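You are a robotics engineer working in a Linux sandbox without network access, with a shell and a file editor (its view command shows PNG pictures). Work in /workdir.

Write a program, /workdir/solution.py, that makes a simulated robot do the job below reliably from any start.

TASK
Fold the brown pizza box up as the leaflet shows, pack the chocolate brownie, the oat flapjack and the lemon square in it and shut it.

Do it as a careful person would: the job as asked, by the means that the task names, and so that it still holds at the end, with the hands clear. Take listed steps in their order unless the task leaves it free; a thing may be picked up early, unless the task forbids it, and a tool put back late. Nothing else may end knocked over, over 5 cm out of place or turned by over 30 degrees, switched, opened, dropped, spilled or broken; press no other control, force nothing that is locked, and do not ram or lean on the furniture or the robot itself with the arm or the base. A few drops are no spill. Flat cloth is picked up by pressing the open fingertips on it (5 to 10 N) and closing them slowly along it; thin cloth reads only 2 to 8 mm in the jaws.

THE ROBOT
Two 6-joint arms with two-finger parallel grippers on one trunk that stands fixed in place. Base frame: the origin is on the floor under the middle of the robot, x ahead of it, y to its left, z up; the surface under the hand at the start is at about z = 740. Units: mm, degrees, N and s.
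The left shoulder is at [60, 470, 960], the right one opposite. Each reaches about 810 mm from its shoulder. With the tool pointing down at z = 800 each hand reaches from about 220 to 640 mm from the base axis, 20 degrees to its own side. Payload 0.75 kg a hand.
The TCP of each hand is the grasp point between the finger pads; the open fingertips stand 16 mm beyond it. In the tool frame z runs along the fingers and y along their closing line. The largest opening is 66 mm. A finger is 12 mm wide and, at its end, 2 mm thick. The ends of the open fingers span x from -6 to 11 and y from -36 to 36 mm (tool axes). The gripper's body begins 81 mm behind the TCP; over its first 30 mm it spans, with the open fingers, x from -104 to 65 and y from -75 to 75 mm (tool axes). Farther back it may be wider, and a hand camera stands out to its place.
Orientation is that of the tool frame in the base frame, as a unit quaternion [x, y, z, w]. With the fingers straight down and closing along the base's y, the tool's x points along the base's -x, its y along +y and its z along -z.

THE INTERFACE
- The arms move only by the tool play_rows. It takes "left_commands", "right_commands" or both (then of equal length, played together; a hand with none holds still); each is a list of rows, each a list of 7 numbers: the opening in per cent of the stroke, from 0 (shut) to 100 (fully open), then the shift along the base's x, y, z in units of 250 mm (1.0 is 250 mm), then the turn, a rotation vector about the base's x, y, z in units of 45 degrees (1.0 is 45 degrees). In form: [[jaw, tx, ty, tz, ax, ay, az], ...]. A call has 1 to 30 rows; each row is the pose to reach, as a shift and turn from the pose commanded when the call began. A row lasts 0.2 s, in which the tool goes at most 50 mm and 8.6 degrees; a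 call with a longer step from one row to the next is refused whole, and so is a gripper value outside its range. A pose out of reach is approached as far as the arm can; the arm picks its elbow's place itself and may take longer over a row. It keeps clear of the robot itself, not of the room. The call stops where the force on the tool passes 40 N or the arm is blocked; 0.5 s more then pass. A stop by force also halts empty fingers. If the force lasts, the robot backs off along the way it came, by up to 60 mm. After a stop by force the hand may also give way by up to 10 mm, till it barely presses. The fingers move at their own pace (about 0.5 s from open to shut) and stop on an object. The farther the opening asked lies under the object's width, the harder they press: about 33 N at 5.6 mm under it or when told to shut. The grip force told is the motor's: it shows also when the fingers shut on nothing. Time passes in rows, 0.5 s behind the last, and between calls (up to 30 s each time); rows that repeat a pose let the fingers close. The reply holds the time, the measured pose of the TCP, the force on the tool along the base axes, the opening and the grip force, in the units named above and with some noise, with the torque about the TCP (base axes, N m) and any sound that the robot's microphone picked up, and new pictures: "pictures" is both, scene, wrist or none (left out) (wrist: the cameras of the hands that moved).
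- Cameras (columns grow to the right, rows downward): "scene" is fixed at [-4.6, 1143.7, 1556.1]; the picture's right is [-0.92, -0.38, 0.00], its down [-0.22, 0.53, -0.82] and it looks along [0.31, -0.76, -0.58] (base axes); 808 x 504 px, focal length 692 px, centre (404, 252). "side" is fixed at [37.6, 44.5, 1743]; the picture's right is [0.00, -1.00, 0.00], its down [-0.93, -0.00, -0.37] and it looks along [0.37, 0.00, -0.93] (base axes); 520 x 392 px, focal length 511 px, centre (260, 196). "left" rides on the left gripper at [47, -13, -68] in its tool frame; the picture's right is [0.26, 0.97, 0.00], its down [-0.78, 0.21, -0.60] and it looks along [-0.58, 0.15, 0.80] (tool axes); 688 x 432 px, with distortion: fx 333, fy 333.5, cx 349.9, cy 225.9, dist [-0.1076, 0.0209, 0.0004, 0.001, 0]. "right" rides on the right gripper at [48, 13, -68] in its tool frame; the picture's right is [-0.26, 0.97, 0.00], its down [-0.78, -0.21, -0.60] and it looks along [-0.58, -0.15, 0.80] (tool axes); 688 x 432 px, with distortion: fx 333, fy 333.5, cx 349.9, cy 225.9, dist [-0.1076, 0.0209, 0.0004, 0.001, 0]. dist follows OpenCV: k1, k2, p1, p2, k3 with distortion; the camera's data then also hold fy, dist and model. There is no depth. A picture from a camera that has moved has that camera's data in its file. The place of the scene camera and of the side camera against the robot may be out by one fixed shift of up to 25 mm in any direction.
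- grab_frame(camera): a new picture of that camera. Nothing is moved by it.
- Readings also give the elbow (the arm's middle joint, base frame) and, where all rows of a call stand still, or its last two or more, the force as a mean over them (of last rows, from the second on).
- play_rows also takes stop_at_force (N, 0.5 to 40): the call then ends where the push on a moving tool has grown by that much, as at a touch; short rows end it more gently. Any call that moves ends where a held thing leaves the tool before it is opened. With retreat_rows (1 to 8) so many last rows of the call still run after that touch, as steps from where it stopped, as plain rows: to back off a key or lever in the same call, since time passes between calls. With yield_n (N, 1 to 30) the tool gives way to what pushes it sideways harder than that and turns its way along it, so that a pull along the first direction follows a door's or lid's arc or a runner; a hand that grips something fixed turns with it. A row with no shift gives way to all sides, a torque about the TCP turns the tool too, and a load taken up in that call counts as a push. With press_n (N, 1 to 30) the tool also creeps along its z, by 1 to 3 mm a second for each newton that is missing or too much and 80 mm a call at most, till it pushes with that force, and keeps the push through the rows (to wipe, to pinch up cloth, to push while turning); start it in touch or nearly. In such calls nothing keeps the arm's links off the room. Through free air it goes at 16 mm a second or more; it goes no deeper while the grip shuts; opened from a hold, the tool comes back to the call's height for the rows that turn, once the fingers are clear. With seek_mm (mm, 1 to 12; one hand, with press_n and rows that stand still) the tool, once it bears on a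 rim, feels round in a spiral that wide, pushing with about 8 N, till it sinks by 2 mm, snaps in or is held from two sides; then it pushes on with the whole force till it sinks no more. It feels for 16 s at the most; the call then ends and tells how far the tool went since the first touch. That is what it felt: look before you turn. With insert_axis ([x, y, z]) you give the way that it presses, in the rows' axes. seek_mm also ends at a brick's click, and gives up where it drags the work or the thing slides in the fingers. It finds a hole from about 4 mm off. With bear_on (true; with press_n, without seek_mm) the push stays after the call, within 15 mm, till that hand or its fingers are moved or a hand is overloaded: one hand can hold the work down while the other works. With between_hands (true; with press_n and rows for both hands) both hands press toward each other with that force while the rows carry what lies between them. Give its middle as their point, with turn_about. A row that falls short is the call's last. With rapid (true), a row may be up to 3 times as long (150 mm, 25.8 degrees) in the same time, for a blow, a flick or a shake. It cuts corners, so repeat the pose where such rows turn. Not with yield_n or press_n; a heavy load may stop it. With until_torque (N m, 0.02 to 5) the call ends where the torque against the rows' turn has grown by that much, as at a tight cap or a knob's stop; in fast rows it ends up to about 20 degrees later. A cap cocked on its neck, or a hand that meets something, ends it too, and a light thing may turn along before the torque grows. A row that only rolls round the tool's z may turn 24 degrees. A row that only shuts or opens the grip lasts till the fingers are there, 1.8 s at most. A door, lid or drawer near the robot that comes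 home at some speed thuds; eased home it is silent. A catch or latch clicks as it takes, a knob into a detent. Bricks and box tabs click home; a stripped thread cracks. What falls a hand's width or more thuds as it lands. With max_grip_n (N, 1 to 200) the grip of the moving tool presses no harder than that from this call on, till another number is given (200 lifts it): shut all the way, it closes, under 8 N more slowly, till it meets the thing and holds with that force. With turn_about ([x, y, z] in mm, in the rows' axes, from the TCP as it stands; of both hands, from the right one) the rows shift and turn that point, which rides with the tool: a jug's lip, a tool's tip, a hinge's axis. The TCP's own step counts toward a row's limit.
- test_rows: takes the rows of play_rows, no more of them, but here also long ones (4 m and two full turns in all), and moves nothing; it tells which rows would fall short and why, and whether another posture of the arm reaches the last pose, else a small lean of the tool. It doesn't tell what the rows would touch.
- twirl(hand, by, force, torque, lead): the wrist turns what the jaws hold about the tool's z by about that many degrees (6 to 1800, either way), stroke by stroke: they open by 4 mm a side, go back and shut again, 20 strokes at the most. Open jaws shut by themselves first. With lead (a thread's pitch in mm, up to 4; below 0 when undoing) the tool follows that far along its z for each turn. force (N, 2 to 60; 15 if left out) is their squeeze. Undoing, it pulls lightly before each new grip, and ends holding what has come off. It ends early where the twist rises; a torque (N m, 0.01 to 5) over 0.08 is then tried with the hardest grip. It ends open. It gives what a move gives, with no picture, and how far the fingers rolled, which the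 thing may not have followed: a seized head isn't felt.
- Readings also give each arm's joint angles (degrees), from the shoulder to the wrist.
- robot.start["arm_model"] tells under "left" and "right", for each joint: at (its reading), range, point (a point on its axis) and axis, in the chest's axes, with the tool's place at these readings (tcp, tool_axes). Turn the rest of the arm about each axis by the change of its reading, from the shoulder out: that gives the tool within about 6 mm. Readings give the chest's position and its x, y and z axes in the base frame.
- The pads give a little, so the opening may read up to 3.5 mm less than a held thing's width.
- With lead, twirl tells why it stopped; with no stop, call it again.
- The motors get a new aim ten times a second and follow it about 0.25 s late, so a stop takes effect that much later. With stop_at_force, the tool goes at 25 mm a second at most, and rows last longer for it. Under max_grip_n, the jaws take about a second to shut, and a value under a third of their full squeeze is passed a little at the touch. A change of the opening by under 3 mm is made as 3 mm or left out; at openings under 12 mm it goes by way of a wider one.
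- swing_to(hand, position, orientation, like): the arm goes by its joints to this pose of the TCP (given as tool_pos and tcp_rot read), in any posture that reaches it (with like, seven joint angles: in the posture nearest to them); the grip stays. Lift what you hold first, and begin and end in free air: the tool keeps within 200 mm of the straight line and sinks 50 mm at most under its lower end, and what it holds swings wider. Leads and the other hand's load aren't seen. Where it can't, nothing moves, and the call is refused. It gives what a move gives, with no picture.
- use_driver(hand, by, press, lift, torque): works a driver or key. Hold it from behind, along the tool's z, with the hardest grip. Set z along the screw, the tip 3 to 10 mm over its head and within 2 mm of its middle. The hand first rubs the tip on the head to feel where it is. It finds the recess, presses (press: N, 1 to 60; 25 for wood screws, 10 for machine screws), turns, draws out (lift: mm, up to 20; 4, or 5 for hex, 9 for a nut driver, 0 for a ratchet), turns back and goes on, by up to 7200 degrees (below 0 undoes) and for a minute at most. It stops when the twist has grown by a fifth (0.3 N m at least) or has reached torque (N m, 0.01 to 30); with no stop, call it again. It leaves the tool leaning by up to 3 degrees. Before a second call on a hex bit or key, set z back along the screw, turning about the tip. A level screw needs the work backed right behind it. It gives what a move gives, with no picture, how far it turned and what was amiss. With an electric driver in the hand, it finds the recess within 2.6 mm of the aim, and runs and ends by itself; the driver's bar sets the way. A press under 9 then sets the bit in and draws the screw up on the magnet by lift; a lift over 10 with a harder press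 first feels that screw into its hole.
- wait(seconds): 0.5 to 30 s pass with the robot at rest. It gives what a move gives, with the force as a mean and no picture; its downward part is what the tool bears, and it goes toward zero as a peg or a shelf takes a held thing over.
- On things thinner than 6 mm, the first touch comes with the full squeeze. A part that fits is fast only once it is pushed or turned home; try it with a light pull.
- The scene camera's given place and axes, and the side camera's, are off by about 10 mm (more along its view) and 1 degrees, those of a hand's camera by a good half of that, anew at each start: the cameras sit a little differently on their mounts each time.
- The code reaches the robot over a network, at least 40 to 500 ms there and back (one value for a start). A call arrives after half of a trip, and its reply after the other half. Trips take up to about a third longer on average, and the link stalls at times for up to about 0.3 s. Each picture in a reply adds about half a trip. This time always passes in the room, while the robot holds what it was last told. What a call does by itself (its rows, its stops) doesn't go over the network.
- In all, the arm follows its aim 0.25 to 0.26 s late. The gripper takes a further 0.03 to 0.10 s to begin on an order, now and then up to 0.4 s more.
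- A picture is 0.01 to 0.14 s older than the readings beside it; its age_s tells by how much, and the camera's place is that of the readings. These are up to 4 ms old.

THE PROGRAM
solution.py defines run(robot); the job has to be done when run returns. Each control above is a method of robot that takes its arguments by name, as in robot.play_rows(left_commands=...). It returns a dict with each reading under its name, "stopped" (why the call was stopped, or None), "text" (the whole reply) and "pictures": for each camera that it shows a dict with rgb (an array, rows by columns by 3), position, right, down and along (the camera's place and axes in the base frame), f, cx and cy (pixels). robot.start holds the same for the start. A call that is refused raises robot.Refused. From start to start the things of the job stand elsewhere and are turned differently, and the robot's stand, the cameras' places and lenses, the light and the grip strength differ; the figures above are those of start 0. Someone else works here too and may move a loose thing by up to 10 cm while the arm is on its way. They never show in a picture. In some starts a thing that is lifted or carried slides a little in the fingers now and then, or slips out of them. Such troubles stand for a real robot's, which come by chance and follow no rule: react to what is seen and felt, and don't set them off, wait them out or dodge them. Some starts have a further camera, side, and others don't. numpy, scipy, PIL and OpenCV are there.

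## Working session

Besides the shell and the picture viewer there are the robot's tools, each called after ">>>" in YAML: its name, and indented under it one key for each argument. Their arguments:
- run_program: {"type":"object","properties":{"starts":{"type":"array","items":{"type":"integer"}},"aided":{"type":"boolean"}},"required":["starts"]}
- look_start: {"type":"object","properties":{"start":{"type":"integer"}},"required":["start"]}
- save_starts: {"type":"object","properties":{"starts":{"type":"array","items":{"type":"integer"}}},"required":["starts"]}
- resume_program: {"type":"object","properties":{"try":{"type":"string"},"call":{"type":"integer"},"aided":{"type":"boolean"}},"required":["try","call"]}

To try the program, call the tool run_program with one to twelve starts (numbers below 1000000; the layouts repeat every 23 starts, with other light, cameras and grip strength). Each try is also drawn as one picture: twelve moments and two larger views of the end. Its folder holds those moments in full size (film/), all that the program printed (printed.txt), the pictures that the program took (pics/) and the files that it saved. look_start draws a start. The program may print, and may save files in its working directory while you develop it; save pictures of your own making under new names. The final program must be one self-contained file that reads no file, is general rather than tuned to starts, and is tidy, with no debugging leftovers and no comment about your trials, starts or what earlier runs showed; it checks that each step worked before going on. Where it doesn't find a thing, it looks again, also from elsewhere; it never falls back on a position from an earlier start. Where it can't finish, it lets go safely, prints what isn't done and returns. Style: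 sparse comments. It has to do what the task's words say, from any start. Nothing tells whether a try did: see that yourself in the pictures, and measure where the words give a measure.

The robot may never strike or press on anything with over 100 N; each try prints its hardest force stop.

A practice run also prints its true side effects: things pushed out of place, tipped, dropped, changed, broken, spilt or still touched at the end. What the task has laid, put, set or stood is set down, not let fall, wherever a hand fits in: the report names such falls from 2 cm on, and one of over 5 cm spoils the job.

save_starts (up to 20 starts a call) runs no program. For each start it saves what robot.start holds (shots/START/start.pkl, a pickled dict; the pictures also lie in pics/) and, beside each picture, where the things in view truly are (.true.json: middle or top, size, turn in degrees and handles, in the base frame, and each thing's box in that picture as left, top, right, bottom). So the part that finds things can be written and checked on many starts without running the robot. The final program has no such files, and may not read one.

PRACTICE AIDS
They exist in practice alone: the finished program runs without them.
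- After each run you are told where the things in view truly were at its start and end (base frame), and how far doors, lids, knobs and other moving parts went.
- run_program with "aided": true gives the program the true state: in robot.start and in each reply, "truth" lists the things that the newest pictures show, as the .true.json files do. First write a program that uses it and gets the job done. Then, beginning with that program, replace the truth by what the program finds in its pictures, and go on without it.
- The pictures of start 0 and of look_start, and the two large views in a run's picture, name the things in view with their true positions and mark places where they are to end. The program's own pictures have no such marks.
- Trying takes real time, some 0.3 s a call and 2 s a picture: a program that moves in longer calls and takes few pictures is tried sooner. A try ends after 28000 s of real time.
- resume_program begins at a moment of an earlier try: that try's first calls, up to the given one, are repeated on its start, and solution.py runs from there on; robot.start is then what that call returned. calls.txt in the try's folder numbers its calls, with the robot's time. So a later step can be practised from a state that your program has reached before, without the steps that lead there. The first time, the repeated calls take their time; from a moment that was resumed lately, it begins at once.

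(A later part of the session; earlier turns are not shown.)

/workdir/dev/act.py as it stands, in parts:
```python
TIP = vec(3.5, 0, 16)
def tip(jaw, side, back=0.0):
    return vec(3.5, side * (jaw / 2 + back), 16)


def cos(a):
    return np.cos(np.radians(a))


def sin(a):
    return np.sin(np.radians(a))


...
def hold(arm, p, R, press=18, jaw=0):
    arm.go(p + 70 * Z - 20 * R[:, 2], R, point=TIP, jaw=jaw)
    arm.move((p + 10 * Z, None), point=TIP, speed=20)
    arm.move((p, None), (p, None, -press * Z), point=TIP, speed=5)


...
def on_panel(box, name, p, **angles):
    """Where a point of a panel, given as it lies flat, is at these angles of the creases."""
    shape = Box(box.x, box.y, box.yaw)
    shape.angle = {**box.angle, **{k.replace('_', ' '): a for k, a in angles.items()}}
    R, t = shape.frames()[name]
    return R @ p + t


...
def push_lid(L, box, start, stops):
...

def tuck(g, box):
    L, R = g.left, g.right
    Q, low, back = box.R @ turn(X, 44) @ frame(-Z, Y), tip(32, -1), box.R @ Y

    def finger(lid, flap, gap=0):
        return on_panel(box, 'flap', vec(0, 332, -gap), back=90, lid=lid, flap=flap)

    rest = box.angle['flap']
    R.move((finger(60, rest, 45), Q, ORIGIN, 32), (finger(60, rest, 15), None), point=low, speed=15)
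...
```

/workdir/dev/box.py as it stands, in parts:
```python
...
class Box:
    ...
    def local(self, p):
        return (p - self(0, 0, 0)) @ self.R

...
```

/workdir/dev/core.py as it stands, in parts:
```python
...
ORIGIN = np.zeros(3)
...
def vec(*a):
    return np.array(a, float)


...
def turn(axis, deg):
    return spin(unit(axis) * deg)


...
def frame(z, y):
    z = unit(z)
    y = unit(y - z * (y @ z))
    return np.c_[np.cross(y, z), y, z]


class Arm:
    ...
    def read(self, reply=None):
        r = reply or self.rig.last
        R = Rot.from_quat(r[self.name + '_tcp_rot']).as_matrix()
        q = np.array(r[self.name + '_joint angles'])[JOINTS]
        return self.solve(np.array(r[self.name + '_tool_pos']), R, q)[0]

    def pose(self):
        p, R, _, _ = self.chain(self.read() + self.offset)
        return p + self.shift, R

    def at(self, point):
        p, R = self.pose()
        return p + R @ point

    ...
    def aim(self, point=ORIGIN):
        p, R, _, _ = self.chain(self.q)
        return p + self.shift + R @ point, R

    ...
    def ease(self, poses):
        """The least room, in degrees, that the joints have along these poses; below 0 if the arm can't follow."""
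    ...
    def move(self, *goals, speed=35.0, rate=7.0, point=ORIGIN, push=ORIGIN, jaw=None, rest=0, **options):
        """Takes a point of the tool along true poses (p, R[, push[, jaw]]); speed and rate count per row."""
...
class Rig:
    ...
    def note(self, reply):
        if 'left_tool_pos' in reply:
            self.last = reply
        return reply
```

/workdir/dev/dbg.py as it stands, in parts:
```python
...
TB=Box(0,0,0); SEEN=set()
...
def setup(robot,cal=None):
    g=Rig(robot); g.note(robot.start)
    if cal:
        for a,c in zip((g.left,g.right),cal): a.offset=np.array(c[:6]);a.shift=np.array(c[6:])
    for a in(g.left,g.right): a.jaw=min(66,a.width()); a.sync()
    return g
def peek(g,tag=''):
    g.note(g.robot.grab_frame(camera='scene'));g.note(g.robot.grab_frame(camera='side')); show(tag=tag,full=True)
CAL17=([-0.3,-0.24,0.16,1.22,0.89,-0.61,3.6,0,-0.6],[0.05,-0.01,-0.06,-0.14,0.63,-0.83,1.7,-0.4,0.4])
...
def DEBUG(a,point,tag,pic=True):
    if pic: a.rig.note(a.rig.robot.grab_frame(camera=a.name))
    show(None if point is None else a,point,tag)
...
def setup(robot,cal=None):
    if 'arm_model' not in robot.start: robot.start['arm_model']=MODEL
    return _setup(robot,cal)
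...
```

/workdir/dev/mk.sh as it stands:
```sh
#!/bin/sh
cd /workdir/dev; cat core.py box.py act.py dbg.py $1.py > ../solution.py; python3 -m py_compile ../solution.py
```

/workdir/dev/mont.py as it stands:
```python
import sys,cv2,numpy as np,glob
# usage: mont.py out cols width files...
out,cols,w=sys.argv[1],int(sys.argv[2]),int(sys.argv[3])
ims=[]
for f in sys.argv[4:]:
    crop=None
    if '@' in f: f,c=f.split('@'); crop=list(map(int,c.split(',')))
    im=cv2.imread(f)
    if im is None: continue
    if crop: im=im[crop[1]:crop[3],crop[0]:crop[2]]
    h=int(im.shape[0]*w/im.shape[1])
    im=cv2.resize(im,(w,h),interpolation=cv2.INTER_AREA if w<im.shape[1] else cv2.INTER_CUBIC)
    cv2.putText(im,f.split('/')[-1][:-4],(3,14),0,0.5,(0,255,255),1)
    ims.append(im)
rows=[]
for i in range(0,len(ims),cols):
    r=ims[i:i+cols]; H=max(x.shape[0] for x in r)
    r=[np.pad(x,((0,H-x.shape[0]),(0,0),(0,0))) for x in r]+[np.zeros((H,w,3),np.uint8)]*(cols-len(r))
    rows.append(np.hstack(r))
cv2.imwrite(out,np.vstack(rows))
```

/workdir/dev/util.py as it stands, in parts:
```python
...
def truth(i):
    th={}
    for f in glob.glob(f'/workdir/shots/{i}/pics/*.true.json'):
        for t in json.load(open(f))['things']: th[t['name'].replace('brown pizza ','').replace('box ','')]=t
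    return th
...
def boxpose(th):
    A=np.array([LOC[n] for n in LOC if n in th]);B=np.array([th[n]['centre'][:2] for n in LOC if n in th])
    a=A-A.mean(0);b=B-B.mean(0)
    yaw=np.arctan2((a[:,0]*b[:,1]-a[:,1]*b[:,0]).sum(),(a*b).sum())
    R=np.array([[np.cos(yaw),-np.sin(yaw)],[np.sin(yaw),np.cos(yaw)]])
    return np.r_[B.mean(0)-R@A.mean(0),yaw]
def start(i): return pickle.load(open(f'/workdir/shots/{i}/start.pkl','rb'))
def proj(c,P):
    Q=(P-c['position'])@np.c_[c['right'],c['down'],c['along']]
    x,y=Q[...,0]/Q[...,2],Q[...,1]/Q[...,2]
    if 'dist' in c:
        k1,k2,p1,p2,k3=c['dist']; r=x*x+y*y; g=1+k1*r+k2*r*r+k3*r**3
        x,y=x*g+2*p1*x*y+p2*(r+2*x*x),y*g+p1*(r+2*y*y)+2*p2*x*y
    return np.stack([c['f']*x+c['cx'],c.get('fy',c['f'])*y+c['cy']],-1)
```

>>> resume_program:
  try: "065_start17"
  call: 651
  aided: true

```text
start 17: the program ran to its end; ended at 1169 s after 30 calls; force stops 1, the hardest at 40 N; side effects: bake box roll is still touched; bake box lid is still touched; bake box flap is still touched; picture: runs/067_start17/film.png
truly, at the start (base frame, mm): brown pizza box middle [465.0, 60.0, 741.0], turned -6.0 degrees; chocolate brownie middle [407.0, -283.0, 758.0], turned -52.0 degrees; brown pizza box inside top [465.0, 62.0, 743.0], turned -6.0 degrees; oat flapjack middle [476.0, -241.0, 757.0], turned -62.0 degrees; lemon square middle [544.0, -199.0, 757.0], turned -55.0 degrees; brown pizza box left side middle [357.0, 70.0, 741.0], turned to 0.0 degrees (shut 90.0, open 0.0); white serving board middle [476.0, -241.0, 744.0], turned -58.0 degrees; brown pizza box inner wall middle [449.0, -107.0, 741.0], turned to 0.0 degrees (shut 90.0, open 0.0); brown pizza box left back ear middle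 [368.0, 183.0, 741.0], turned to 0.0 degrees (shut 90.0, open 0.0); brown pizza box wall top middle [451.0, -80.0, 741.0], turned to -0.0 degrees (shut 90.0, open 0.0); brown pizza box left front ear middle [346.0, -44.0, 741.0], turned to -0.0 degrees (shut 90.0, open 0.0); brown pizza box front wall middle [454.0, -53.0, 741.0], turned to -0.0 degrees (shut 90.0, open 0.0); brown pizza box back wall middle [476.0, 173.0, 741.0], turned to -0.0 degrees (shut 90.0, open 0.0); brown pizza box left lid wing middle [389.0, 293.0, 741.0], turned to 0.0 degrees (shut 90.0, open 0.0); brown pizza box right front ear middle [561.0, -65.0, 741.0], turned to -0.0 degrees (shut 90.0, open 0.0); brown pizza box lid middle [486.0, 280.0, 741.0], turned to 0.0 degrees (shut 90.0, open 0.0)
truly, at the end (base frame, mm): brown pizza box middle [443.0, -7.0, 757.0], turned -5.0 degrees; chocolate brownie middle [407.0, -283.0, 758.0], turned -52.0 degrees; brown pizza box inside top [443.0, -6.0, 758.0], turned -5.0 degrees; oat flapjack middle [476.0, -241.0, 757.0], turned -62.0 degrees; lemon square middle [544.0, -199.0, 757.0], turned -55.0 degrees; brown pizza box lid middle [454.0, 126.0, 826.0], turned to 91.2 degrees (shut 90.0, open 0.0); brown pizza box wall top middle [436.0, -83.0, 819.0], turned to 92.8 degrees (shut 90.0, open 0.0); brown pizza box front wall middle [435.0, -90.0, 796.0], turned to 90.6 degrees (shut 90.0, open 0.0); brown pizza box inner wall middle [436.0, -84.0, 795.0], turned to 86.4 degrees (shut 90.0, open 0.0); brown pizza box right lid wing middle [530.0, 101.0, 828.0], turned to 96.0 degrees (shut 90.0, open 0.0); brown pizza box back wall middle [452.0, 104.0, 741.0], turned to 10.0 degrees (shut 90.0, open 0.0); brown pizza box lid flap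 middle [453.0, 106.0, 901.0], turned to 112.7 degrees (shut 90.0, open 0.0); brown pizza box right back ear middle [507.0, 76.0, 766.0], turned to 89.5 degrees (shut 90.0, open 0.0); brown pizza box left lid wing middle [373.0, 114.0, 828.0], turned to 90.2 degrees (shut 90.0, open 0.0); brown pizza box left back ear middle [393.0, 86.0, 766.0], turned to 89.3 degrees (shut 90.0, open 0.0); brown pizza box right side middle [527.0, -11.0, 781.0], turned to 89.8 degrees (shut 90.0, open 0.0)
truly, parts that move: brown pizza box left side turns from 90 (shut) to 0 (open) degrees: 0 at the start, 0 to 89.8 on the way, 89.8 at the end; brown pizza box inner wall turns from 90 (shut) to 0 (open) degrees: 0 at the start, 0 to 98.3 on the way, 86.4 at the end; brown pizza box left back ear turns from 90 (shut) to 0 (open) degrees: 0 at the start, 0 to 97.2 on the way, 89.3 at the end; brown pizza box wall top turns from 90 (shut) to 0 (open) degrees: -0 at the start, -0 to 93.9 on the way, 92.8 at the end; brown pizza box left front ear turns from 90 (shut) to 0 (open) degrees: -0 at the start, -0 to 90.9 on the way, 90.9 at the end; brown pizza box front wall turns from 90 (shut) to 0 (open) degrees: -0 at the start, -0 to 90.8 on the way, 90.6 at the end; brown pizza box back wall turns from 90 (shut) to 0 (open) degrees: -0 at the start, -0 to 90.5 on the way, 10 at the end; brown pizza box left lid wing turns from 90 (shut) to 0 (open) degrees: 0 at the start, 0 to 90.2 on the way, 90.2 at the end
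4  box 433,95,-5 LS=90 RS=90 FW=89 WT=93 IW=86 FL=50 LW=90 RW=96 LFE=90 LBE=90 RBE=90
8 hold r[  0 -83  53] F[ 1 -1 22] w4/0 FW=90 BW=41 LFE=91
12 push 152 l[  1 -44 122] F[-10   7   0] w1/0 BW=90 LID=62
15 alone l[ -1  24 122] F[-7  6  0] w1/0 box 428,25,-5 z20 t13 FW=89 LID=60
18 on flap r[ -1 -69  96] F[2 1 4] w32/0 box 428,3,-5 z22 t15 FW=90 WT=81 IW=98 BW=90 LID=53
22 stop l[ 12 137  65] F[-17  19  30] w50/0 box 436,-5,-6 z22 t14 BW=14 LID=92 FL=116 LBE=97 RBE=94
25 tuck 70 70 f3.1 want [  0. -88.  87.] L [ 12. 138.  64.] r[  0 -71  85] F[ -3 -18  14] w33/3 box 437,-6,-6 z18 t11 WT=87 IW=92 BW=11 LBE=89 RBE=90
28 tuck 70 78 f7.0 want [  0. -85.  85.] L [ 12. 138.  64.] r[  1 -72  83] F[-12 -33  16] w34/6 box 439,-5,-6 z16 t10 WT=91 IW=88 BW=10
TROUBLE the right hand was stopped: stopped in row 2 (right hand): the force on the tool passed its limit at 40 N (the readings are from after the stop); the commanded pose is now the measured one
```

```bash
cd /workdir; for r in 056 057 058 059 060 061 063; do echo "== $r"; cut -c1-170 runs/${r}_start17/printed.txt | tail -22; done
```

```text
== 056
4  box 433,98,9 LS=89 FW=89 WT=91 FL=99 LW=92 RW=96 LBE=76 RBE=75
8 hold r[-21 -26   3] F[ 8  5 26] w0/24 box 434,99,9 RS=89 IW=88
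[-1, -1]
13 lid l[-81 241  67] F[  1  -2 -11] w2/33 BW=14 LID=7 FL=91 LW=90
15 lid l[-78 205 122] F[-5  8 -9] w2/33 box 434,99,10 z4 t3 WT=85 IW=94 BW=18 LID=27 LFE=90 LBE=77 RBE=77
17 lid l[-78 146 155] F[-10  22  -8] w2/33 box 434,99,10 z6 t4 LS=88 RS=88 WT=79 IW=100 BW=23 LID=49 FL=90 LW=89 LBE=79
TROUBLE the left hand cannot reach [344. 150. 906.]
== 057
4  box 433,98,9 LS=89 FW=89 WT=91 FL=99 LW=92 RW=96 LBE=76 RBE=75
8 hold r[ -1 -31   5] F[15 15 22] w0/25 RS=89 IW=88
ear [(-1, 1), (np.float64(32.91553447552266), -1)]
14 ear l[-63  57  23] F[ 5 -1  4] w4/33 box 431,98,9 WT=89 IW=90 LBE=141
18 ear LBE=82
ear [(np.float64(14.545948020611881), 1), (np.float64(14.531119871900792), -1)]
24 ear l[61 57 23] F[-10   6   7] w5/33 box 441,90,11 WT=81 IW=98 RBE=139
28 ear box 439,91,12 RFE=90 RBE=81
[np.float64(16.41190986380255), np.float64(19.072907425350166)]
33 lid l[-80 237  53] F[ 1 -1 -7] w2/16 BW=12 LID=4 LW=90
35 lid l[-79 211  99] F[-3  5 -4] w2/17 box 438,91,12 BW=28 LID=9 FL=98
37 lid l[-79 171 135] F[-3  7 -2] w2/17 BW=46 LID=10 LBE=86 RBE=85
41 let go l[-80 221 138] F[ 0  0 -5] w24/0 BW=11 LID=-2 LBE=82 RBE=81
45 push 45 l[ -7 235 129] F[ 0  0 -5] w0/26 box 440,90,11 LID=13 LBE=84 RBE=83
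47 push 70 l[  0 164 176] F[-3  2 -4] w0/26 LID=14 LFE=90 LBE=87 RBE=87
49 push 95 l[ -2  83 191] F[-6  5  0] w0/26 BW=82 LBE=89
57  box 439,89,11 LS=89 RS=89 FW=90 WT=81 IW=98 BW=37 LID=3 FL=97 LW=90 RW=96 LFE=90 RFE=90 LBE=84 RBE=84
== 058
4  box 439,89,11 LS=89 RS=89 FW=90 WT=81 BW=37 LID=3 FL=97 LW=90 RW=96 LBE=84 RBE=84
8 hold r[  0 -84  54] F[-9 -5 24] w0/25 box 440,90,11 IW=98
12 push 70 l[ -1 163 175] F[-1  2 -4] w0/26 BW=63 LID=7 LBE=87
14 push 95 l[  0  83 192] F[-6  6  1] w0/25 BW=85 LID=10 LBE=89
16 push 115 l[  0  32 183] F[-7  7 -1] w0/26 BW=90 LID=23 RBE=90
18 push 130 l[  1  -3 164] F[-6  9 -1] w0/25 LID=39
20 push 140 l[  1 -23 148] F[-6  9 -1] w0/26 LID=49
23 alone l[  1 -23 148] F[-6  7  0] w0/26 box 440,88,11
25 push 150 l[  1 -37 127] F[-5 10  0] w0/26 box 440,83,11 LID=58
27 push 160 l[  1 -49 102] F[-6  9  1] w0/26 box 441,77,10 LID=69
29 push 168 l[  1 -55  82] F[-8 13  1] w0/26 box 442,69,10 LID=78
31 push 175 l[  1 -59  64] F[-8 14  2] w0/26 box 443,60,10 LID=86
33 push 180 l[  1 -61  51] F[-8 13  2] w0/26 box 445,51,10 LID=90
35 press 5 l[  2 -62  47] F[-9 16  7] w0/25 box 447,46,10 LID=92
37 press 10 l[  2 -62  47] F[ 0  2 13] w0/26
39 press 15 l[  2 -62  46] F[  7 -10  18] w0/26
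41 press 20 l[  2 -62  46] F[-6 11 22] w0/26
44 up l[  2 -59 143] F[ 0  1 -4] w0/26 box 448,44,10 BW=76 LID=57 LBE=87 RBE=87
47  box 448,44,10 LS=89 RS=89 FW=90 WT=81 IW=98 BW=51 LID=55 FL=98 LW=90 RW=96 LBE=87 RBE=87
== 059
5  box 432,100,9 LS=89 FW=89 WT=91 FL=67 LW=92 RW=96 LBE=76 RBE=75
10 hold r[  0 -83  54] F[-5 -4 24] w0/25 box 432,100,10 RS=89 IW=88
ear [(-1, 1), (np.float64(33.06866839030833), -1)]
TROUBLE the left hand was stopped: stopped in row 21 (left hand): the arm was blocked; the commanded pose is now the measured one
== 060
5  box 432,100,9 LS=89 FW=89 WT=91 FL=67 LW=92 RW=96 LBE=76 RBE=75
10 hold r[  0 -82  54] F[ 1  0 24] w0/25 box 432,100,10 RS=89 IW=88
14 ear l[-65  59  27] F[-3  6  3] w0/18 LBE=167
16 ear LBE=90
20 ear l[65 57 25] F[-9 10  2] w0/18 RBE=168
22 ear RBE=90
TROUBLE the right hand cannot reach [434.  88. 833.]
== 061
4  box 432,100,10 LS=89 RS=89 FW=89 WT=91 IW=88 LW=92 RW=96 LBE=90 RBE=90
9 hold r[-15 -13   5] F[-3 -3 24] w0/24 box 433,101,10
[np.float64(17.310000380227308), np.float64(21.465734190012057)]
14 lid l[-79 239  52] F[ 0  1 -7] w2/16 BW=10 LID=6 FL=67 LW=90
16 lid l[-78 212 100] F[-3  5 -1] w2/16 box 432,101,10 BW=28 LID=10
18 lid l[-78 171 136] F[-2  7 -1] w2/16 BW=46 LID=12
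22 let go l[-80 222 137] F[ 0  2 -6] w24/0 BW=10 LID=-2
TROUBLE the left hand was stopped: stopped in row 3 (right hand): the force on the tool passed its limit at 40 N (the readings are from after the stop); the commanded pos
== 063
14 push 120 l[  2  20 178] F[-7  7  0] w0/26 BW=90 LID=29
16 push 135 l[  2 -13 156] F[-6  9 -1] w0/25 LID=44
18 push 145 l[  2 -34 137] F[-7  9  0] w0/25 LID=55
20 push 152 l[  2 -45 122] F[-7  9  0] w0/26 LID=62
23 alone l[  2 -45 122] F[-5  7  0] w0/26 box 432,99,10
26 on flap r[  0 -87  96] F[2 0 4] w0/25 box 432,98,10 LID=67 FL=67
30 stop l[ 0 98 34] F[-6  6  1] w50/0
33 tuck 68 74.9 want [  0. -86.  93.] L [ 2. 95. 35.] r[ -1 -83  89] F[3 0 3] w0/25 box 429,99,10 LID=68 FL=82
36 tuck 69 82.9 want [ -0. -84.  88.] L [  2. 125.  36.] r[ -9 -29  83] F[-8 -6  2] w0/25 box 431,61,10 BW=59 LID=43
39 tuck 70 90.9 want [ -0. -81.  83.] L [ -0. 124.  37.] r[-12 -17  80] F[-11  -6   2] w0/25 box 430,58,10
42 tuck 70.5 100 want [ -0. -77.  80.] L [ -1. 122.  38.] r[-18  -6  78] F[-8 -6  2] w0/25 box 430,56,10
45 tuck 71 108 want [  0. -74.  77.] L [ -0. 123.  38.] r[-17  -4  75] F[-10  -8   3] w0/25
48 tuck 75 107 want [ -0. -76.  66.] L [ -0. 122.  39.] r[-19  -4  63] F[-3 -2  3] w0/25
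51 tuck 78.5 106 want [ -0. -77.  56.] L [  0. 122.  39.] r[-18  -5  55] F[1 1 2] w0/25
54 off r[ -4 -23  56] F[13  8 -5] w0/25 BW=57
57 off r[  6 -39  57] F[12  7 -6] w0/25 BW=55
60 off r[  9 -66  61] F[12  7 -6] w0/25 BW=54 LID=41
63 down r[  5 -23  40] F[-3 -1  2] w0/25
66 up r[  5 -23 105] F[ 1  1 -4] w0/25
69  box 430,56,10 LS=89 RS=89 FW=89 WT=91 IW=88 BW=49 LID=39 FL=68 LW=90 RW=96 LBE=90 RBE=90
72  box 430,56,10 LS=89 RS=89 FW=89 WT=91 IW=88 BW=49 LID=39 FL=68 LW=90 RW=96 LBE=90 RBE=90
75  box 430,56,10 LS=89 RS=89 FW=89 WT=91 IW=88 BW=49 LID=39 FL=68 LW=90 RW=96 LBE=90 RBE=90
```

```bash
cd /workdir; python3 - <<'E'
s=open('dev/act.py').read()
i=s.index('def tuck(')
s=s[:i]+'''def either(arm, p, Q):
    """Of the two ways round, the one that leaves the joints more room."""
    return max((Q, Q @ turn(Z, 180)), key=lambda S: arm.ease([(p - S @ TIP, S)]))


def tuck(g, box):
    L, R = g.left, g.right
    Q, low, back = box.R @ turn(X, 44) @ frame(-Z, Y), tip(32, -1), box.R @ Y

    def finger(lid, flap, gap=0):
        return on_panel(box, 'flap', vec(0, 334, -gap), back=90, lid=lid, flap=flap)

    rest = box.angle['flap']
    R.move((box(0, -150, 110), None), (box(0, -150, 150), Q, ORIGIN, 32), point=TIP, speed=25)
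    R.move((finger(60, rest, 35), Q), (finger(60, rest, 12), None), point=low, speed=15)
    R.move((finger(60, rest), None), (finger(68, rest + 10), None, -2 * Z), point=low, speed=5, rest=1)
    DEBUG(R, low, 'on flap')
    p = L.at(TIP)
    L.move((p + 50 * Z, None), point=TIP, speed=15)
    S = max((box.R @ turn(X, -10) @ frame(-Z, s * X) for s in (1, -1)), key=lambda S: np.trace(S.T @ L.aim()[1]))
    print('tool x', S[:, 0] @ box.R)
    L.move((box(0, 130, 120), S, ORIGIN, 60), (box(0, 130, 8), None), point=TIP, speed=20)
    stop = box(0, 106, 2)
    L.move((stop + 4 * Z, None), (stop, None, -20 * Z), point=TIP, speed=6, rest=1)
    DEBUG(L, TIP, 'stop')
    f = 0
    for lid, flap in [(70, a) for a in np.arange(rest + 20, 101, 8)] + [(72, 101)] * 3 + [(75, 101), (78, 101), (80, 100)]:
        box.x, box.y, box.yaw = TB.x, TB.y, TB.yaw
        goal = finger(lid, flap)
        f = np.clip(f + 0.14 * (goal - R.at(low)) @ back, 0, 12)
        R.move((goal, None), point=low, push=f * back - 2 * Z, speed=5, rest=1)
        DEBUG(R, low, f'tuck {lid} {flap:.0f} f{f:.1f} want {box.local(goal).round()} L {TB.local(L.at(TIP)).round()}')
    high = tip(32, 1)
    p = R.at(high)
    R.move((p - Q @ tip(52, 1), None, -3 * Z, 52), speed=3, rest=1)
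    DEBUG(R, tip(52, 1), 'off')
    R.move((box(0, -60, 62), None), point=tip(52, 1), speed=4, push=-4 * Z, rest=1)
    DEBUG(R, tip(52, 1), 'down')
    R.move((box(0, -60, 51), None), point=tip(52, 1), speed=4, push=-4 * Z, rest=1)
    DEBUG(R, tip(52, 1), 'down')
    g.note(g.robot.wait(seconds=20))
    R.move((box(0, -65, 70), None), (box(0, -90, 130), None), point=tip(52, 1), speed=10)
    DEBUG(R, TIP, 'up')
    L.move((L.at(TIP), None), (box(0, 125, 10), None), (box(0, 135, 130), None), point=TIP, speed=15)
'''
open('dev/act.py','w').write(s)
E
cat > dev/e37.py <<'E'
def snap():
    box=Box(TB.x,TB.y,TB.yaw); box.angle=dict(TB.angle); return box
@guard
def run(robot):
    g=setup(robot,CAL17); L,R=g.left,g.right
    peek(g); TB.angle['back']=41; box=snap()
    p=box(0,-83,54)
    hold(R, p, either(R,p,box.R @ turn(X, 38) @ frame(-Z, X)), 18, jaw=0); DEBUG(R,TIP,'hold')
    for i,side in enumerate(push_lid(L,box,box.angle['back']+box.angle['lid'],(152,))): pass
    p,Q=R.pose(); R.move((p,None),(p-15*Q[:,2],None),speed=5); R.move((p-60*Q[:,2]-15*TB.R@Y,None)); DEBUG(L,TIP,'alone')
    tuck(g,snap()); peek(g); g.note(robot.wait(seconds=30)); peek(g); g.note(robot.wait(seconds=30)); peek(g)
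E
sh dev/mk.sh e37
```

```text
(no output)
```

>>> resume_program:
  try: "065_start17"
  call: 651
  aided: true

```text
start 17: the program ran to its end; ended at 1275 s after 61 calls; force stops 0; side effects: none; picture: runs/068_start17/film.png
truly, at the start (base frame, mm): brown pizza box middle [465.0, 60.0, 741.0], turned -6.0 degrees; chocolate brownie middle [407.0, -283.0, 758.0], turned -52.0 degrees; brown pizza box inside top [465.0, 62.0, 743.0], turned -6.0 degrees; oat flapjack middle [476.0, -241.0, 757.0], turned -62.0 degrees; lemon square middle [544.0, -199.0, 757.0], turned -55.0 degrees; brown pizza box left side middle [357.0, 70.0, 741.0], turned to 0.0 degrees (shut 90.0, open 0.0); white serving board middle [476.0, -241.0, 744.0], turned -58.0 degrees; brown pizza box inner wall middle [449.0, -107.0, 741.0], turned to 0.0 degrees (shut 90.0, open 0.0); brown pizza box left back ear middle [368.0, 183.0, 741.0], turned to 0.0 degrees (shut 90.0, open 0.0); brown pizza box wall top middle [451.0, -80.0, 741.0], turned to -0.0 degrees (shut 90.0, open 0.0); brown pizza box left front ear middle [346.0, -44.0, 741.0], turned to -0.0 degrees (shut 90.0, open 0.0); brown pizza box front wall middle [454.0, -53.0, 741.0], turned to -0.0 degrees (shut 90.0, open 0.0); brown pizza box back wall middle [476.0, 173.0, 741.0], turned to -0.0 degrees (shut 90.0, open 0.0); brown pizza box left lid wing middle [389.0, 293.0, 741.0], turned to 0.0 degrees (shut 90.0, open 0.0); brown pizza box right front ear middle [561.0, -65.0, 741.0], turned to -0.0 degrees (shut 90.0, open 0.0); brown pizza box lid middle [486.0, 280.0, 741.0], turned to 0.0 degrees (shut 90.0, open 0.0)
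truly, at the end (base frame, mm): brown pizza box middle [426.0, 78.0, 742.0], turned -4.0 degrees; chocolate brownie middle [407.0, -283.0, 758.0], turned -52.0 degrees; oat flapjack middle [476.0, -241.0, 757.0], turned -62.0 degrees; lemon square middle [544.0, -199.0, 757.0], turned -55.0 degrees; brown pizza box lid flap middle [420.0, 3.0, 807.0], turned to 90.8 degrees (shut 90.0, open 0.0); brown pizza box wall top middle [420.0, -8.0, 789.0], turned to 94.2 degrees (shut 90.0, open 0.0); brown pizza box front wall middle [419.0, -11.0, 766.0], turned to 89.4 degrees (shut 90.0, open 0.0); brown pizza box inner wall middle [420.0, -4.0, 765.0], turned to 84.9 degrees (shut 90.0, open 0.0); brown pizza box lid middle [427.0, 88.0, 808.0], turned to 81.3 degrees (shut 90.0, open 0.0); brown pizza box right lid wing middle [504.0, 76.0, 790.0], turned to 95.7 degrees (shut 90.0, open 0.0); brown pizza box left lid wing middle [347.0, 87.0, 790.0], turned to 90.1 degrees (shut 90.0, open 0.0); brown pizza box back wall middle [433.0, 169.0, 766.0], turned to 86.2 degrees (shut 90.0, open 0.0); brown pizza box right side middle [510.0, 72.0, 766.0], turned to 89.7 degrees (shut 90.0, open 0.0); brown pizza box left side middle [342.0, 84.0, 766.0], turned to 89.7 degrees (shut 90.0, open 0.0); white serving board middle [476.0, -241.0, 744.0], turned -58.0 degrees; leaflet middle [741.0, 221.0, 873.0], turned -83.0 degrees
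truly, parts that move: brown pizza box left side turns from 90 (shut) to 0 (open) degrees: 0 at the start, 0 to 89.7 on the way, 89.7 at the end; brown pizza box inner wall turns from 90 (shut) to 0 (open) degrees: 0 at the start, 0 to 86.2 on the way, 84.9 at the end; brown pizza box left back ear turns from 90 (shut) to 0 (open) degrees: 0 at the start, 0 to 90 on the way, 89.3 at the end; brown pizza box wall top turns from 90 (shut) to 0 (open) degrees: -0 at the start, -0 to 94.2 on the way, 94.2 at the end; brown pizza box left front ear turns from 90 (shut) to 0 (open) degrees: -0 at the start, -0 to 89.7 on the way, 89.7 at the end; brown pizza box front wall turns from 90 (shut) to 0 (open) degrees: -0 at the start, -0 to 90.5 on the way, 89.4 at the end; brown pizza box back wall turns from 90 (shut) to 0 (open) degrees: -0 at the start, -0 to 90.5 on the way, 86.2 at the end; brown pizza box left lid wing turns from 90 (shut) to 0 (open) degrees: 0 at the start, 0 to 90.1 on the way, 90.1 at the end
4  box 433,95,-5 LS=90 RS=90 FW=89 WT=93 IW=86 FL=50 LW=90 RW=96 LFE=90 LBE=90 RBE=90
8 hold r[  1 -83  54] F[-1 -3 23] w0/24 BW=41
12 push 152 l[  1 -44 121] F[-10   7   0] w1/0 BW=90 LID=62
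15 alone l[  1 -45 121] F[-8  6  0] w1/0 box 433,94,-5
19 on flap r[  1 -92  92] F[1 2 3] w33/0 LID=71 FL=52
tool x [-0.  -1.   0.2]
23 stop l[ -2 108   1] F[-13   6  28] w59/0
25 tuck 70 70 f0.6 want [  0. -89.  86.] L [ -1. 104.   1.] r[  0 -95  81] F[-5 -8  3] w33/0 box 432,98,-5 LID=74
27 tuck 70 78 f1.8 want [ -0. -86.  83.] L [-1. 96.  1.] r[  1 -95  78] F[-5 -9  4] w33/0 box 431,107,-6 FL=54
29 tuck 70 86 f3.6 want [ -0. -82.  81.] L [-2. 96.  1.] r[  0 -84  77] F[ -6 -11   3] w33/1 box 432,107,-6 LID=73 FL=82
31 tuck 70 94 f4.3 want [ -0. -78.  80.] L [-2. 96.  1.] r[  1 -81  76] F[ -8 -15   6] w34/2 LID=77 FL=80
33 tuck 72 101 f5.1 want [  0. -76.  73.] L [-2. 96.  1.] r[  7 -82  71] F[ -6 -18   8] w34/3 FW=90 FL=81
35 tuck 72 101 f6.0 want [  0. -76.  73.] L [-1. 96.  1.] r[  0 -75  71] F[ -5 -12   4] w31/1 box 431,107,-6 FW=89 LID=73 FL=104
37 tuck 72 101 f5.9 want [  0. -76.  73.] L [-1. 96.  1.] r[ -1 -75  71] F[ 3 -3  2] w31/1
39 tuck 75 101 f5.7 want [ -0. -77.  64.] L [-1. 96.  1.] r[ -2 -75  62] F[ 3 -3  4] w31/2 LID=77 FL=106
41 tuck 78 101 f5.4 want [ -0. -77.  55.] L [-1. 96.  1.] r[ -2 -76  53] F[ 2 -4  4] w31/2 LID=80
43 tuck 80 100 f5.1 want [  0. -78.  50.] L [-1. 96.  1.] r[ -2 -77  49] F[ 3 -2  6] w31/2 LID=82 FL=104
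45 off r[ -3 -42  86] F[ 5 10 13] w50/0 box 431,105,-6 BW=87 LID=83 FL=98
47 down r[ -2 -43  86] F[ 3  8 20] w49/0 box 430,105,-6 z0 t1
49 down r[ -1 -42  86] F[-7 -4 27] w49/0 FL=100
52 up r[ -1 -80 108] F[ 7  8 -5] w52/0 box 426,78,-4 WT=94 IW=85 BW=86 LID=81 FL=91
55  box 426,78,-4 LS=90 RS=90 FW=89 WT=94 IW=85 BW=86 LID=81 FL=91 LW=90 RW=96 LFE=90 LBE=89 RBE=89
58  box 426,78,-4 LS=90 RS=90 FW=89 WT=94 IW=85 BW=86 LID=81 FL=91 LW=90 RW=96 LFE=90 LBE=89 RBE=89
61  box 426,78,-4 LS=90 RS=90 FW=89 WT=94 IW=85 BW=86 LID=81 FL=91 LW=90 RW=96 LFE=90 LBE=89 RBE=89
```

```bash
cd /workdir; P=runs/068_start17/pics; ls $P | grep right.png | tr '\n' ' '; set -- $(ls $P/*right.png); python3 dev/mont.py tmp/m.png 3 400 $2@100,0,560,300 $4@100,0,560,300 $5@100,0,560,300 $6@100,0,560,300 $7@100,0,560,300 $8@100,0,560,300
```

```text
732_right.png 743_right.png 749_right.png 751_right.png 753_right.png 755_right.png 757_right.png 759_right.png 761_right.png 763_right.png 765_right.png 767_right.png 769_right.png 771_right.png 773_right.png 777_right.png 
```

View /workdir/tmp/m.png

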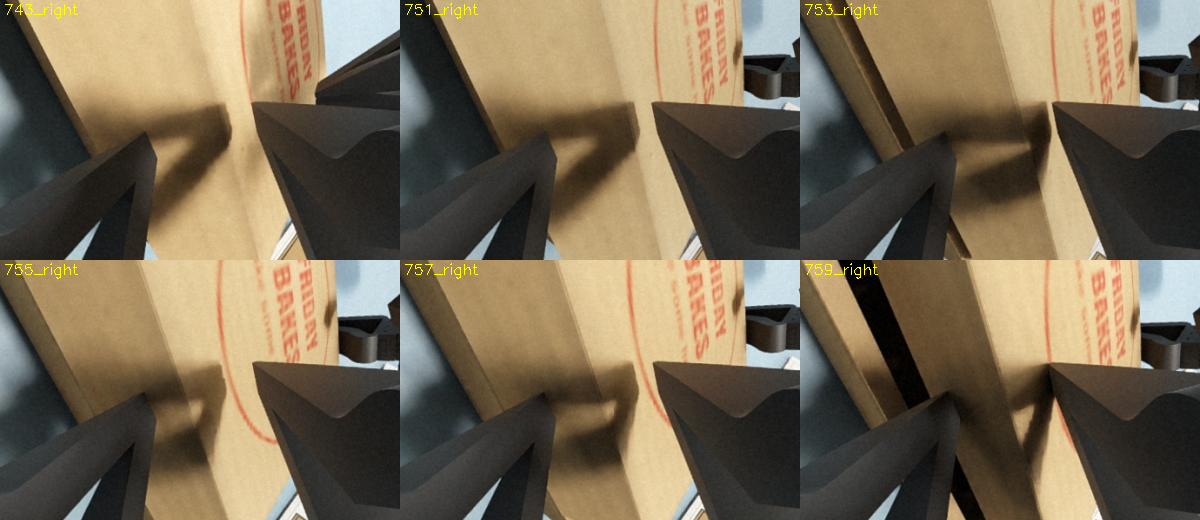

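```bash
cd /workdir; cat dev/e6.py dev/e7.py | head -50; cat > tmp/col.py <<'E'
import sys; sys.path.insert(0,'dev')
from util import *
rows={}
for i in range(40):
    s=start(i); th=truth(i); x,y,a=boxpose(th); B=np.array([[np.cos(a),-np.sin(a),0],[np.sin(a),np.cos(a),0],[0,0,1]])
    g=np.array([(u,v,3) for u in range(-50,51,25) for v in range(-130,300,30)],float)@B.T+[x,y,740]
    t=np.array([(u,v,0) for u in (175,190) for v in range(-130,300,30)],float)@B.T+[x,y,740]
    sets={'card':g,'table':t}
    for n,k in(('chocolate brownie','brownie'),('oat flapjack','flap'),('lemon square','lemon')):
        if n in th: sets[k]=np.array([np.array(th[n]['centre'])+[u,v,9] for u in(-5,0,5) for v in(-5,0,5)])
    for cam,c in s['pictures'].items():
        im=c['rgb'].astype(float)
        for k,P in sets.items():
            Q=(P-c['position'])@np.c_[c['right'],c['down'],c['along']]
            uv=proj(c,P).round().astype(int); ok=(Q[:,2]>0)&(uv[:,0]>=0)&(uv[:,1]>=0)&(uv[:,0]<im.shape[1])&(uv[:,1]<im.shape[0]*(1 if cam in('scene','side') else .35))
            v=im[uv[ok,1],uv[ok,0]]
            if k in('card','table'): v=v[v.max(1)>70]
            if k=='table': v=v[v[:,2]>v[:,0]]
            if len(v)>4: rows.setdefault((k,cam in('scene','side')),[]).append(np.r_[np.median(v,0),i])
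for k,v in sorted(rows.items()):
    v=np.array(v); t=np.log((v[:,0]+10)/(v[:,2]+10)); g=np.log((v[:,0]+10)/(v[:,1]+10))
    print(k,len(v),'rgb',np.median(v[:,:3],0),'max',np.percentile(v[:,:3].max(1),[0,10,90,100]),'R/B',np.percentile(t,[0,5,50,95,100]),'R/G',np.percentile(g,[0,5,50,95,100]))
E
python3 tmp/col.py; python3 dev/mont.py tmp/m.png 2 516 start0/pics/000_left.png start0/pics/000_right.png shots/5/pics/*left.png shots/5/pics/*right.png
```

```text
@guard
def run(robot):
    g=setup(robot,CAL17); L,R=g.left,g.right
    tip=vec(3.5,0,16)
    Rr=frame([0.15,0.5,-.85],-X)
    R.move((W(10,-70,80),Rr),point=tip,jaw=0); R.move((W(10,-70,10),Rr),point=tip,speed=15); show(R,tip)
    R.move((W(10,-70,3),Rr),point=tip,speed=5); R.move((W(10,-70,3),Rr),point=tip,push=-12*Z);show(R,tip)
    f=vec(3.5,-33,16)
    for tilt,pre in((20,3),(20,6),(45,3),(45,6),(45,10)):
        Rl=W.B@ry(-tilt)@frame(-Z,X); n=W.B@X
        L.move((W(-142,60,50),Rl),point=f,jaw=66); L.move((W(-142,60,6),Rl),point=f,speed=12,pictures='wrist');W.up();show(L,f,f'{tilt} {pre}')
        L.move((W(-140,60,0),Rl),(W(-132,60,0),Rl),point=f,speed=3,push=-2*Z);show(L,f)
        L.move((W(-132,60,0),Rl),point=f,push=pre*n-Z,pictures='wrist');show(L,f)
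        for a in(5,12,25):
            t=np.radians(a);L.move((W(-84-48*np.cos(t),60,48*np.sin(t)),Rl),point=f,speed=2,push=pre*n,pictures='wrist');show(L,f)
        if TRUTH['left side']['now']>10: break
        L.move((W(-142,60,50),Rl),point=f)
    for a in(40,60,80,90,105,120):
        t=np.radians(a);L.move((W(-84-38*np.cos(t),60,38*np.sin(t)),Rl),point=f,speed=4,pictures='wrist');show(L,f)
        if a in(60,90,120):
            t=np.radians(a-45);L.move((W(-84-38*np.cos(t),60,38*np.sin(t)),Rl),point=f,speed=6,pictures='both');show(L,f,'back')
    L.move((W(-130,60,100),Rl),point=f,pictures='both');show(L,f)
    g.note(robot.wait(seconds=20));g.note(robot.grab_frame(camera='left'));show()
@guard
def run(robot):
    g=setup(robot,CAL17); L,R=g.left,g.right
    f=vec(3.5,33,16)
    for press,grip in((12,6),(20,12)):
        W.up()
        R0=W.B@frame(-Z,X); Rl=W.B@ry(-2)@frame(-Z,X)
        L.move((W(-72,30,50),Rl),point=f,jaw=66); L.move((W(-72,30,8),Rl),point=f,speed=12,pictures='wrist');show(L,f,f'{press} {grip}')
        L.move((W(-72,30,3),Rl),point=f,speed=3);show(L,f)
        L.move((W(-72,30,3),Rl),point=f,speed=3,push=-press*Z,pictures='wrist');show(L,f)
        r=L.grip(0,rows=1,max_grip_n=grip,pictures='wrist');show(L,f,str(r['left_grasp_force']))
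        for a in(4,8,14,22):
            W.up(); f=vec(3.5,L.width()/2,16); p=L.at(f); p[2]=743
            r=L.move((p,W.B@ry(a)@frame(-Z,X)),point=f,rate=2,push=-press*Z,pictures='wrist');show(L,f,f"{a} {r['left_grasp_force']}")
        a=TRUTH['left side']['now']
        L.grip(66,pictures='wrist',max_grip_n=200);show(L,f,'open')
        L.move((L.aim[0]+60*Z,None),pictures='both');show(L,f,'up'); f=vec(3.5,33,16)
        if a>10: break
    g.note(robot.wait(seconds=20));g.note(robot.grab_frame(camera='left'));show()
('brownie', False) 28 rgb [133.   90.   63.5] max [ 80.   83.7 176.6 244. ] R/B [-0.18  0.12  0.73  0.9   0.96] R/G [-0.13  0.03  0.4   0.49  0.53]
('brownie', True) 80 rgb [114.5  78.   51.5] max [  9.   64.9 227.4 246. ] R/B [-0.2   0.07  0.66  0.89  1.1 ] R/G [-0.17  0.01  0.39  0.48  0.6 ]
('card', False) 62 rgb [212.75 185.25 137.25] max [130.   174.65 235.95 255.  ] R/B [0.22 0.27 0.41 0.58 0.62] R/G [0.03 0.06 0.13 0.2  0.24]
('card', True) 80 rgb [216.  190.5 144. ] max [154.  180.9 245.1 255. ] R/B [0.12 0.22 0.36 0.46 0.53] R/G [-0.01  0.04  0.11  0.16  0.2 ]
('flap', False) 26 rgb [204.5 164.   87. ] max [ 26.    29.25 241.   255.  ] R/B [0.01 0.06 0.76 1.   1.1 ] R/G [-0.01  0.    0.17  0.28  0.32]
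('flap', True) 80 rgb [209. 174.  93.] max [ 32.  160.7 237.1 255. ] R/B [-0.11  0.1   0.73  0.91  1.04] R/G [-0.11  0.03  0.17  0.26  0.35]
('lemon', False) 21 rgb [215.  187.5  78. ] max [ 31.  46. 255. 255.] R/B [0.02 0.05 0.53 1.18 1.18] R/G [-0.02  0.    0.06  0.15  0.16]
('lemon', True) 80 rgb [218.5 205.  105. ] max [ 25.  154.1 252.1 255. ] R/B [-0.17  0.02  0.69  1.23  1.44] R/G [-0.13 -0.    0.06  0.18  0.29]
('table', False) 4 rgb [189.5 211.  213.5] max [195.5  199.7  227.55 231.  ] R/B [-0.15 -0.14 -0.1  -0.07 -0.07] R/G [-0.11 -0.11 -0.1  -0.07 -0.07]
('table', True) 77 rgb [169. 189. 194.] max [149.  166.2 223.7 252. ] R/B [-0.22 -0.21 -0.14 -0.05 -0.02] R/G [-0.17 -0.16 -0.11 -0.05 -0.03]
```

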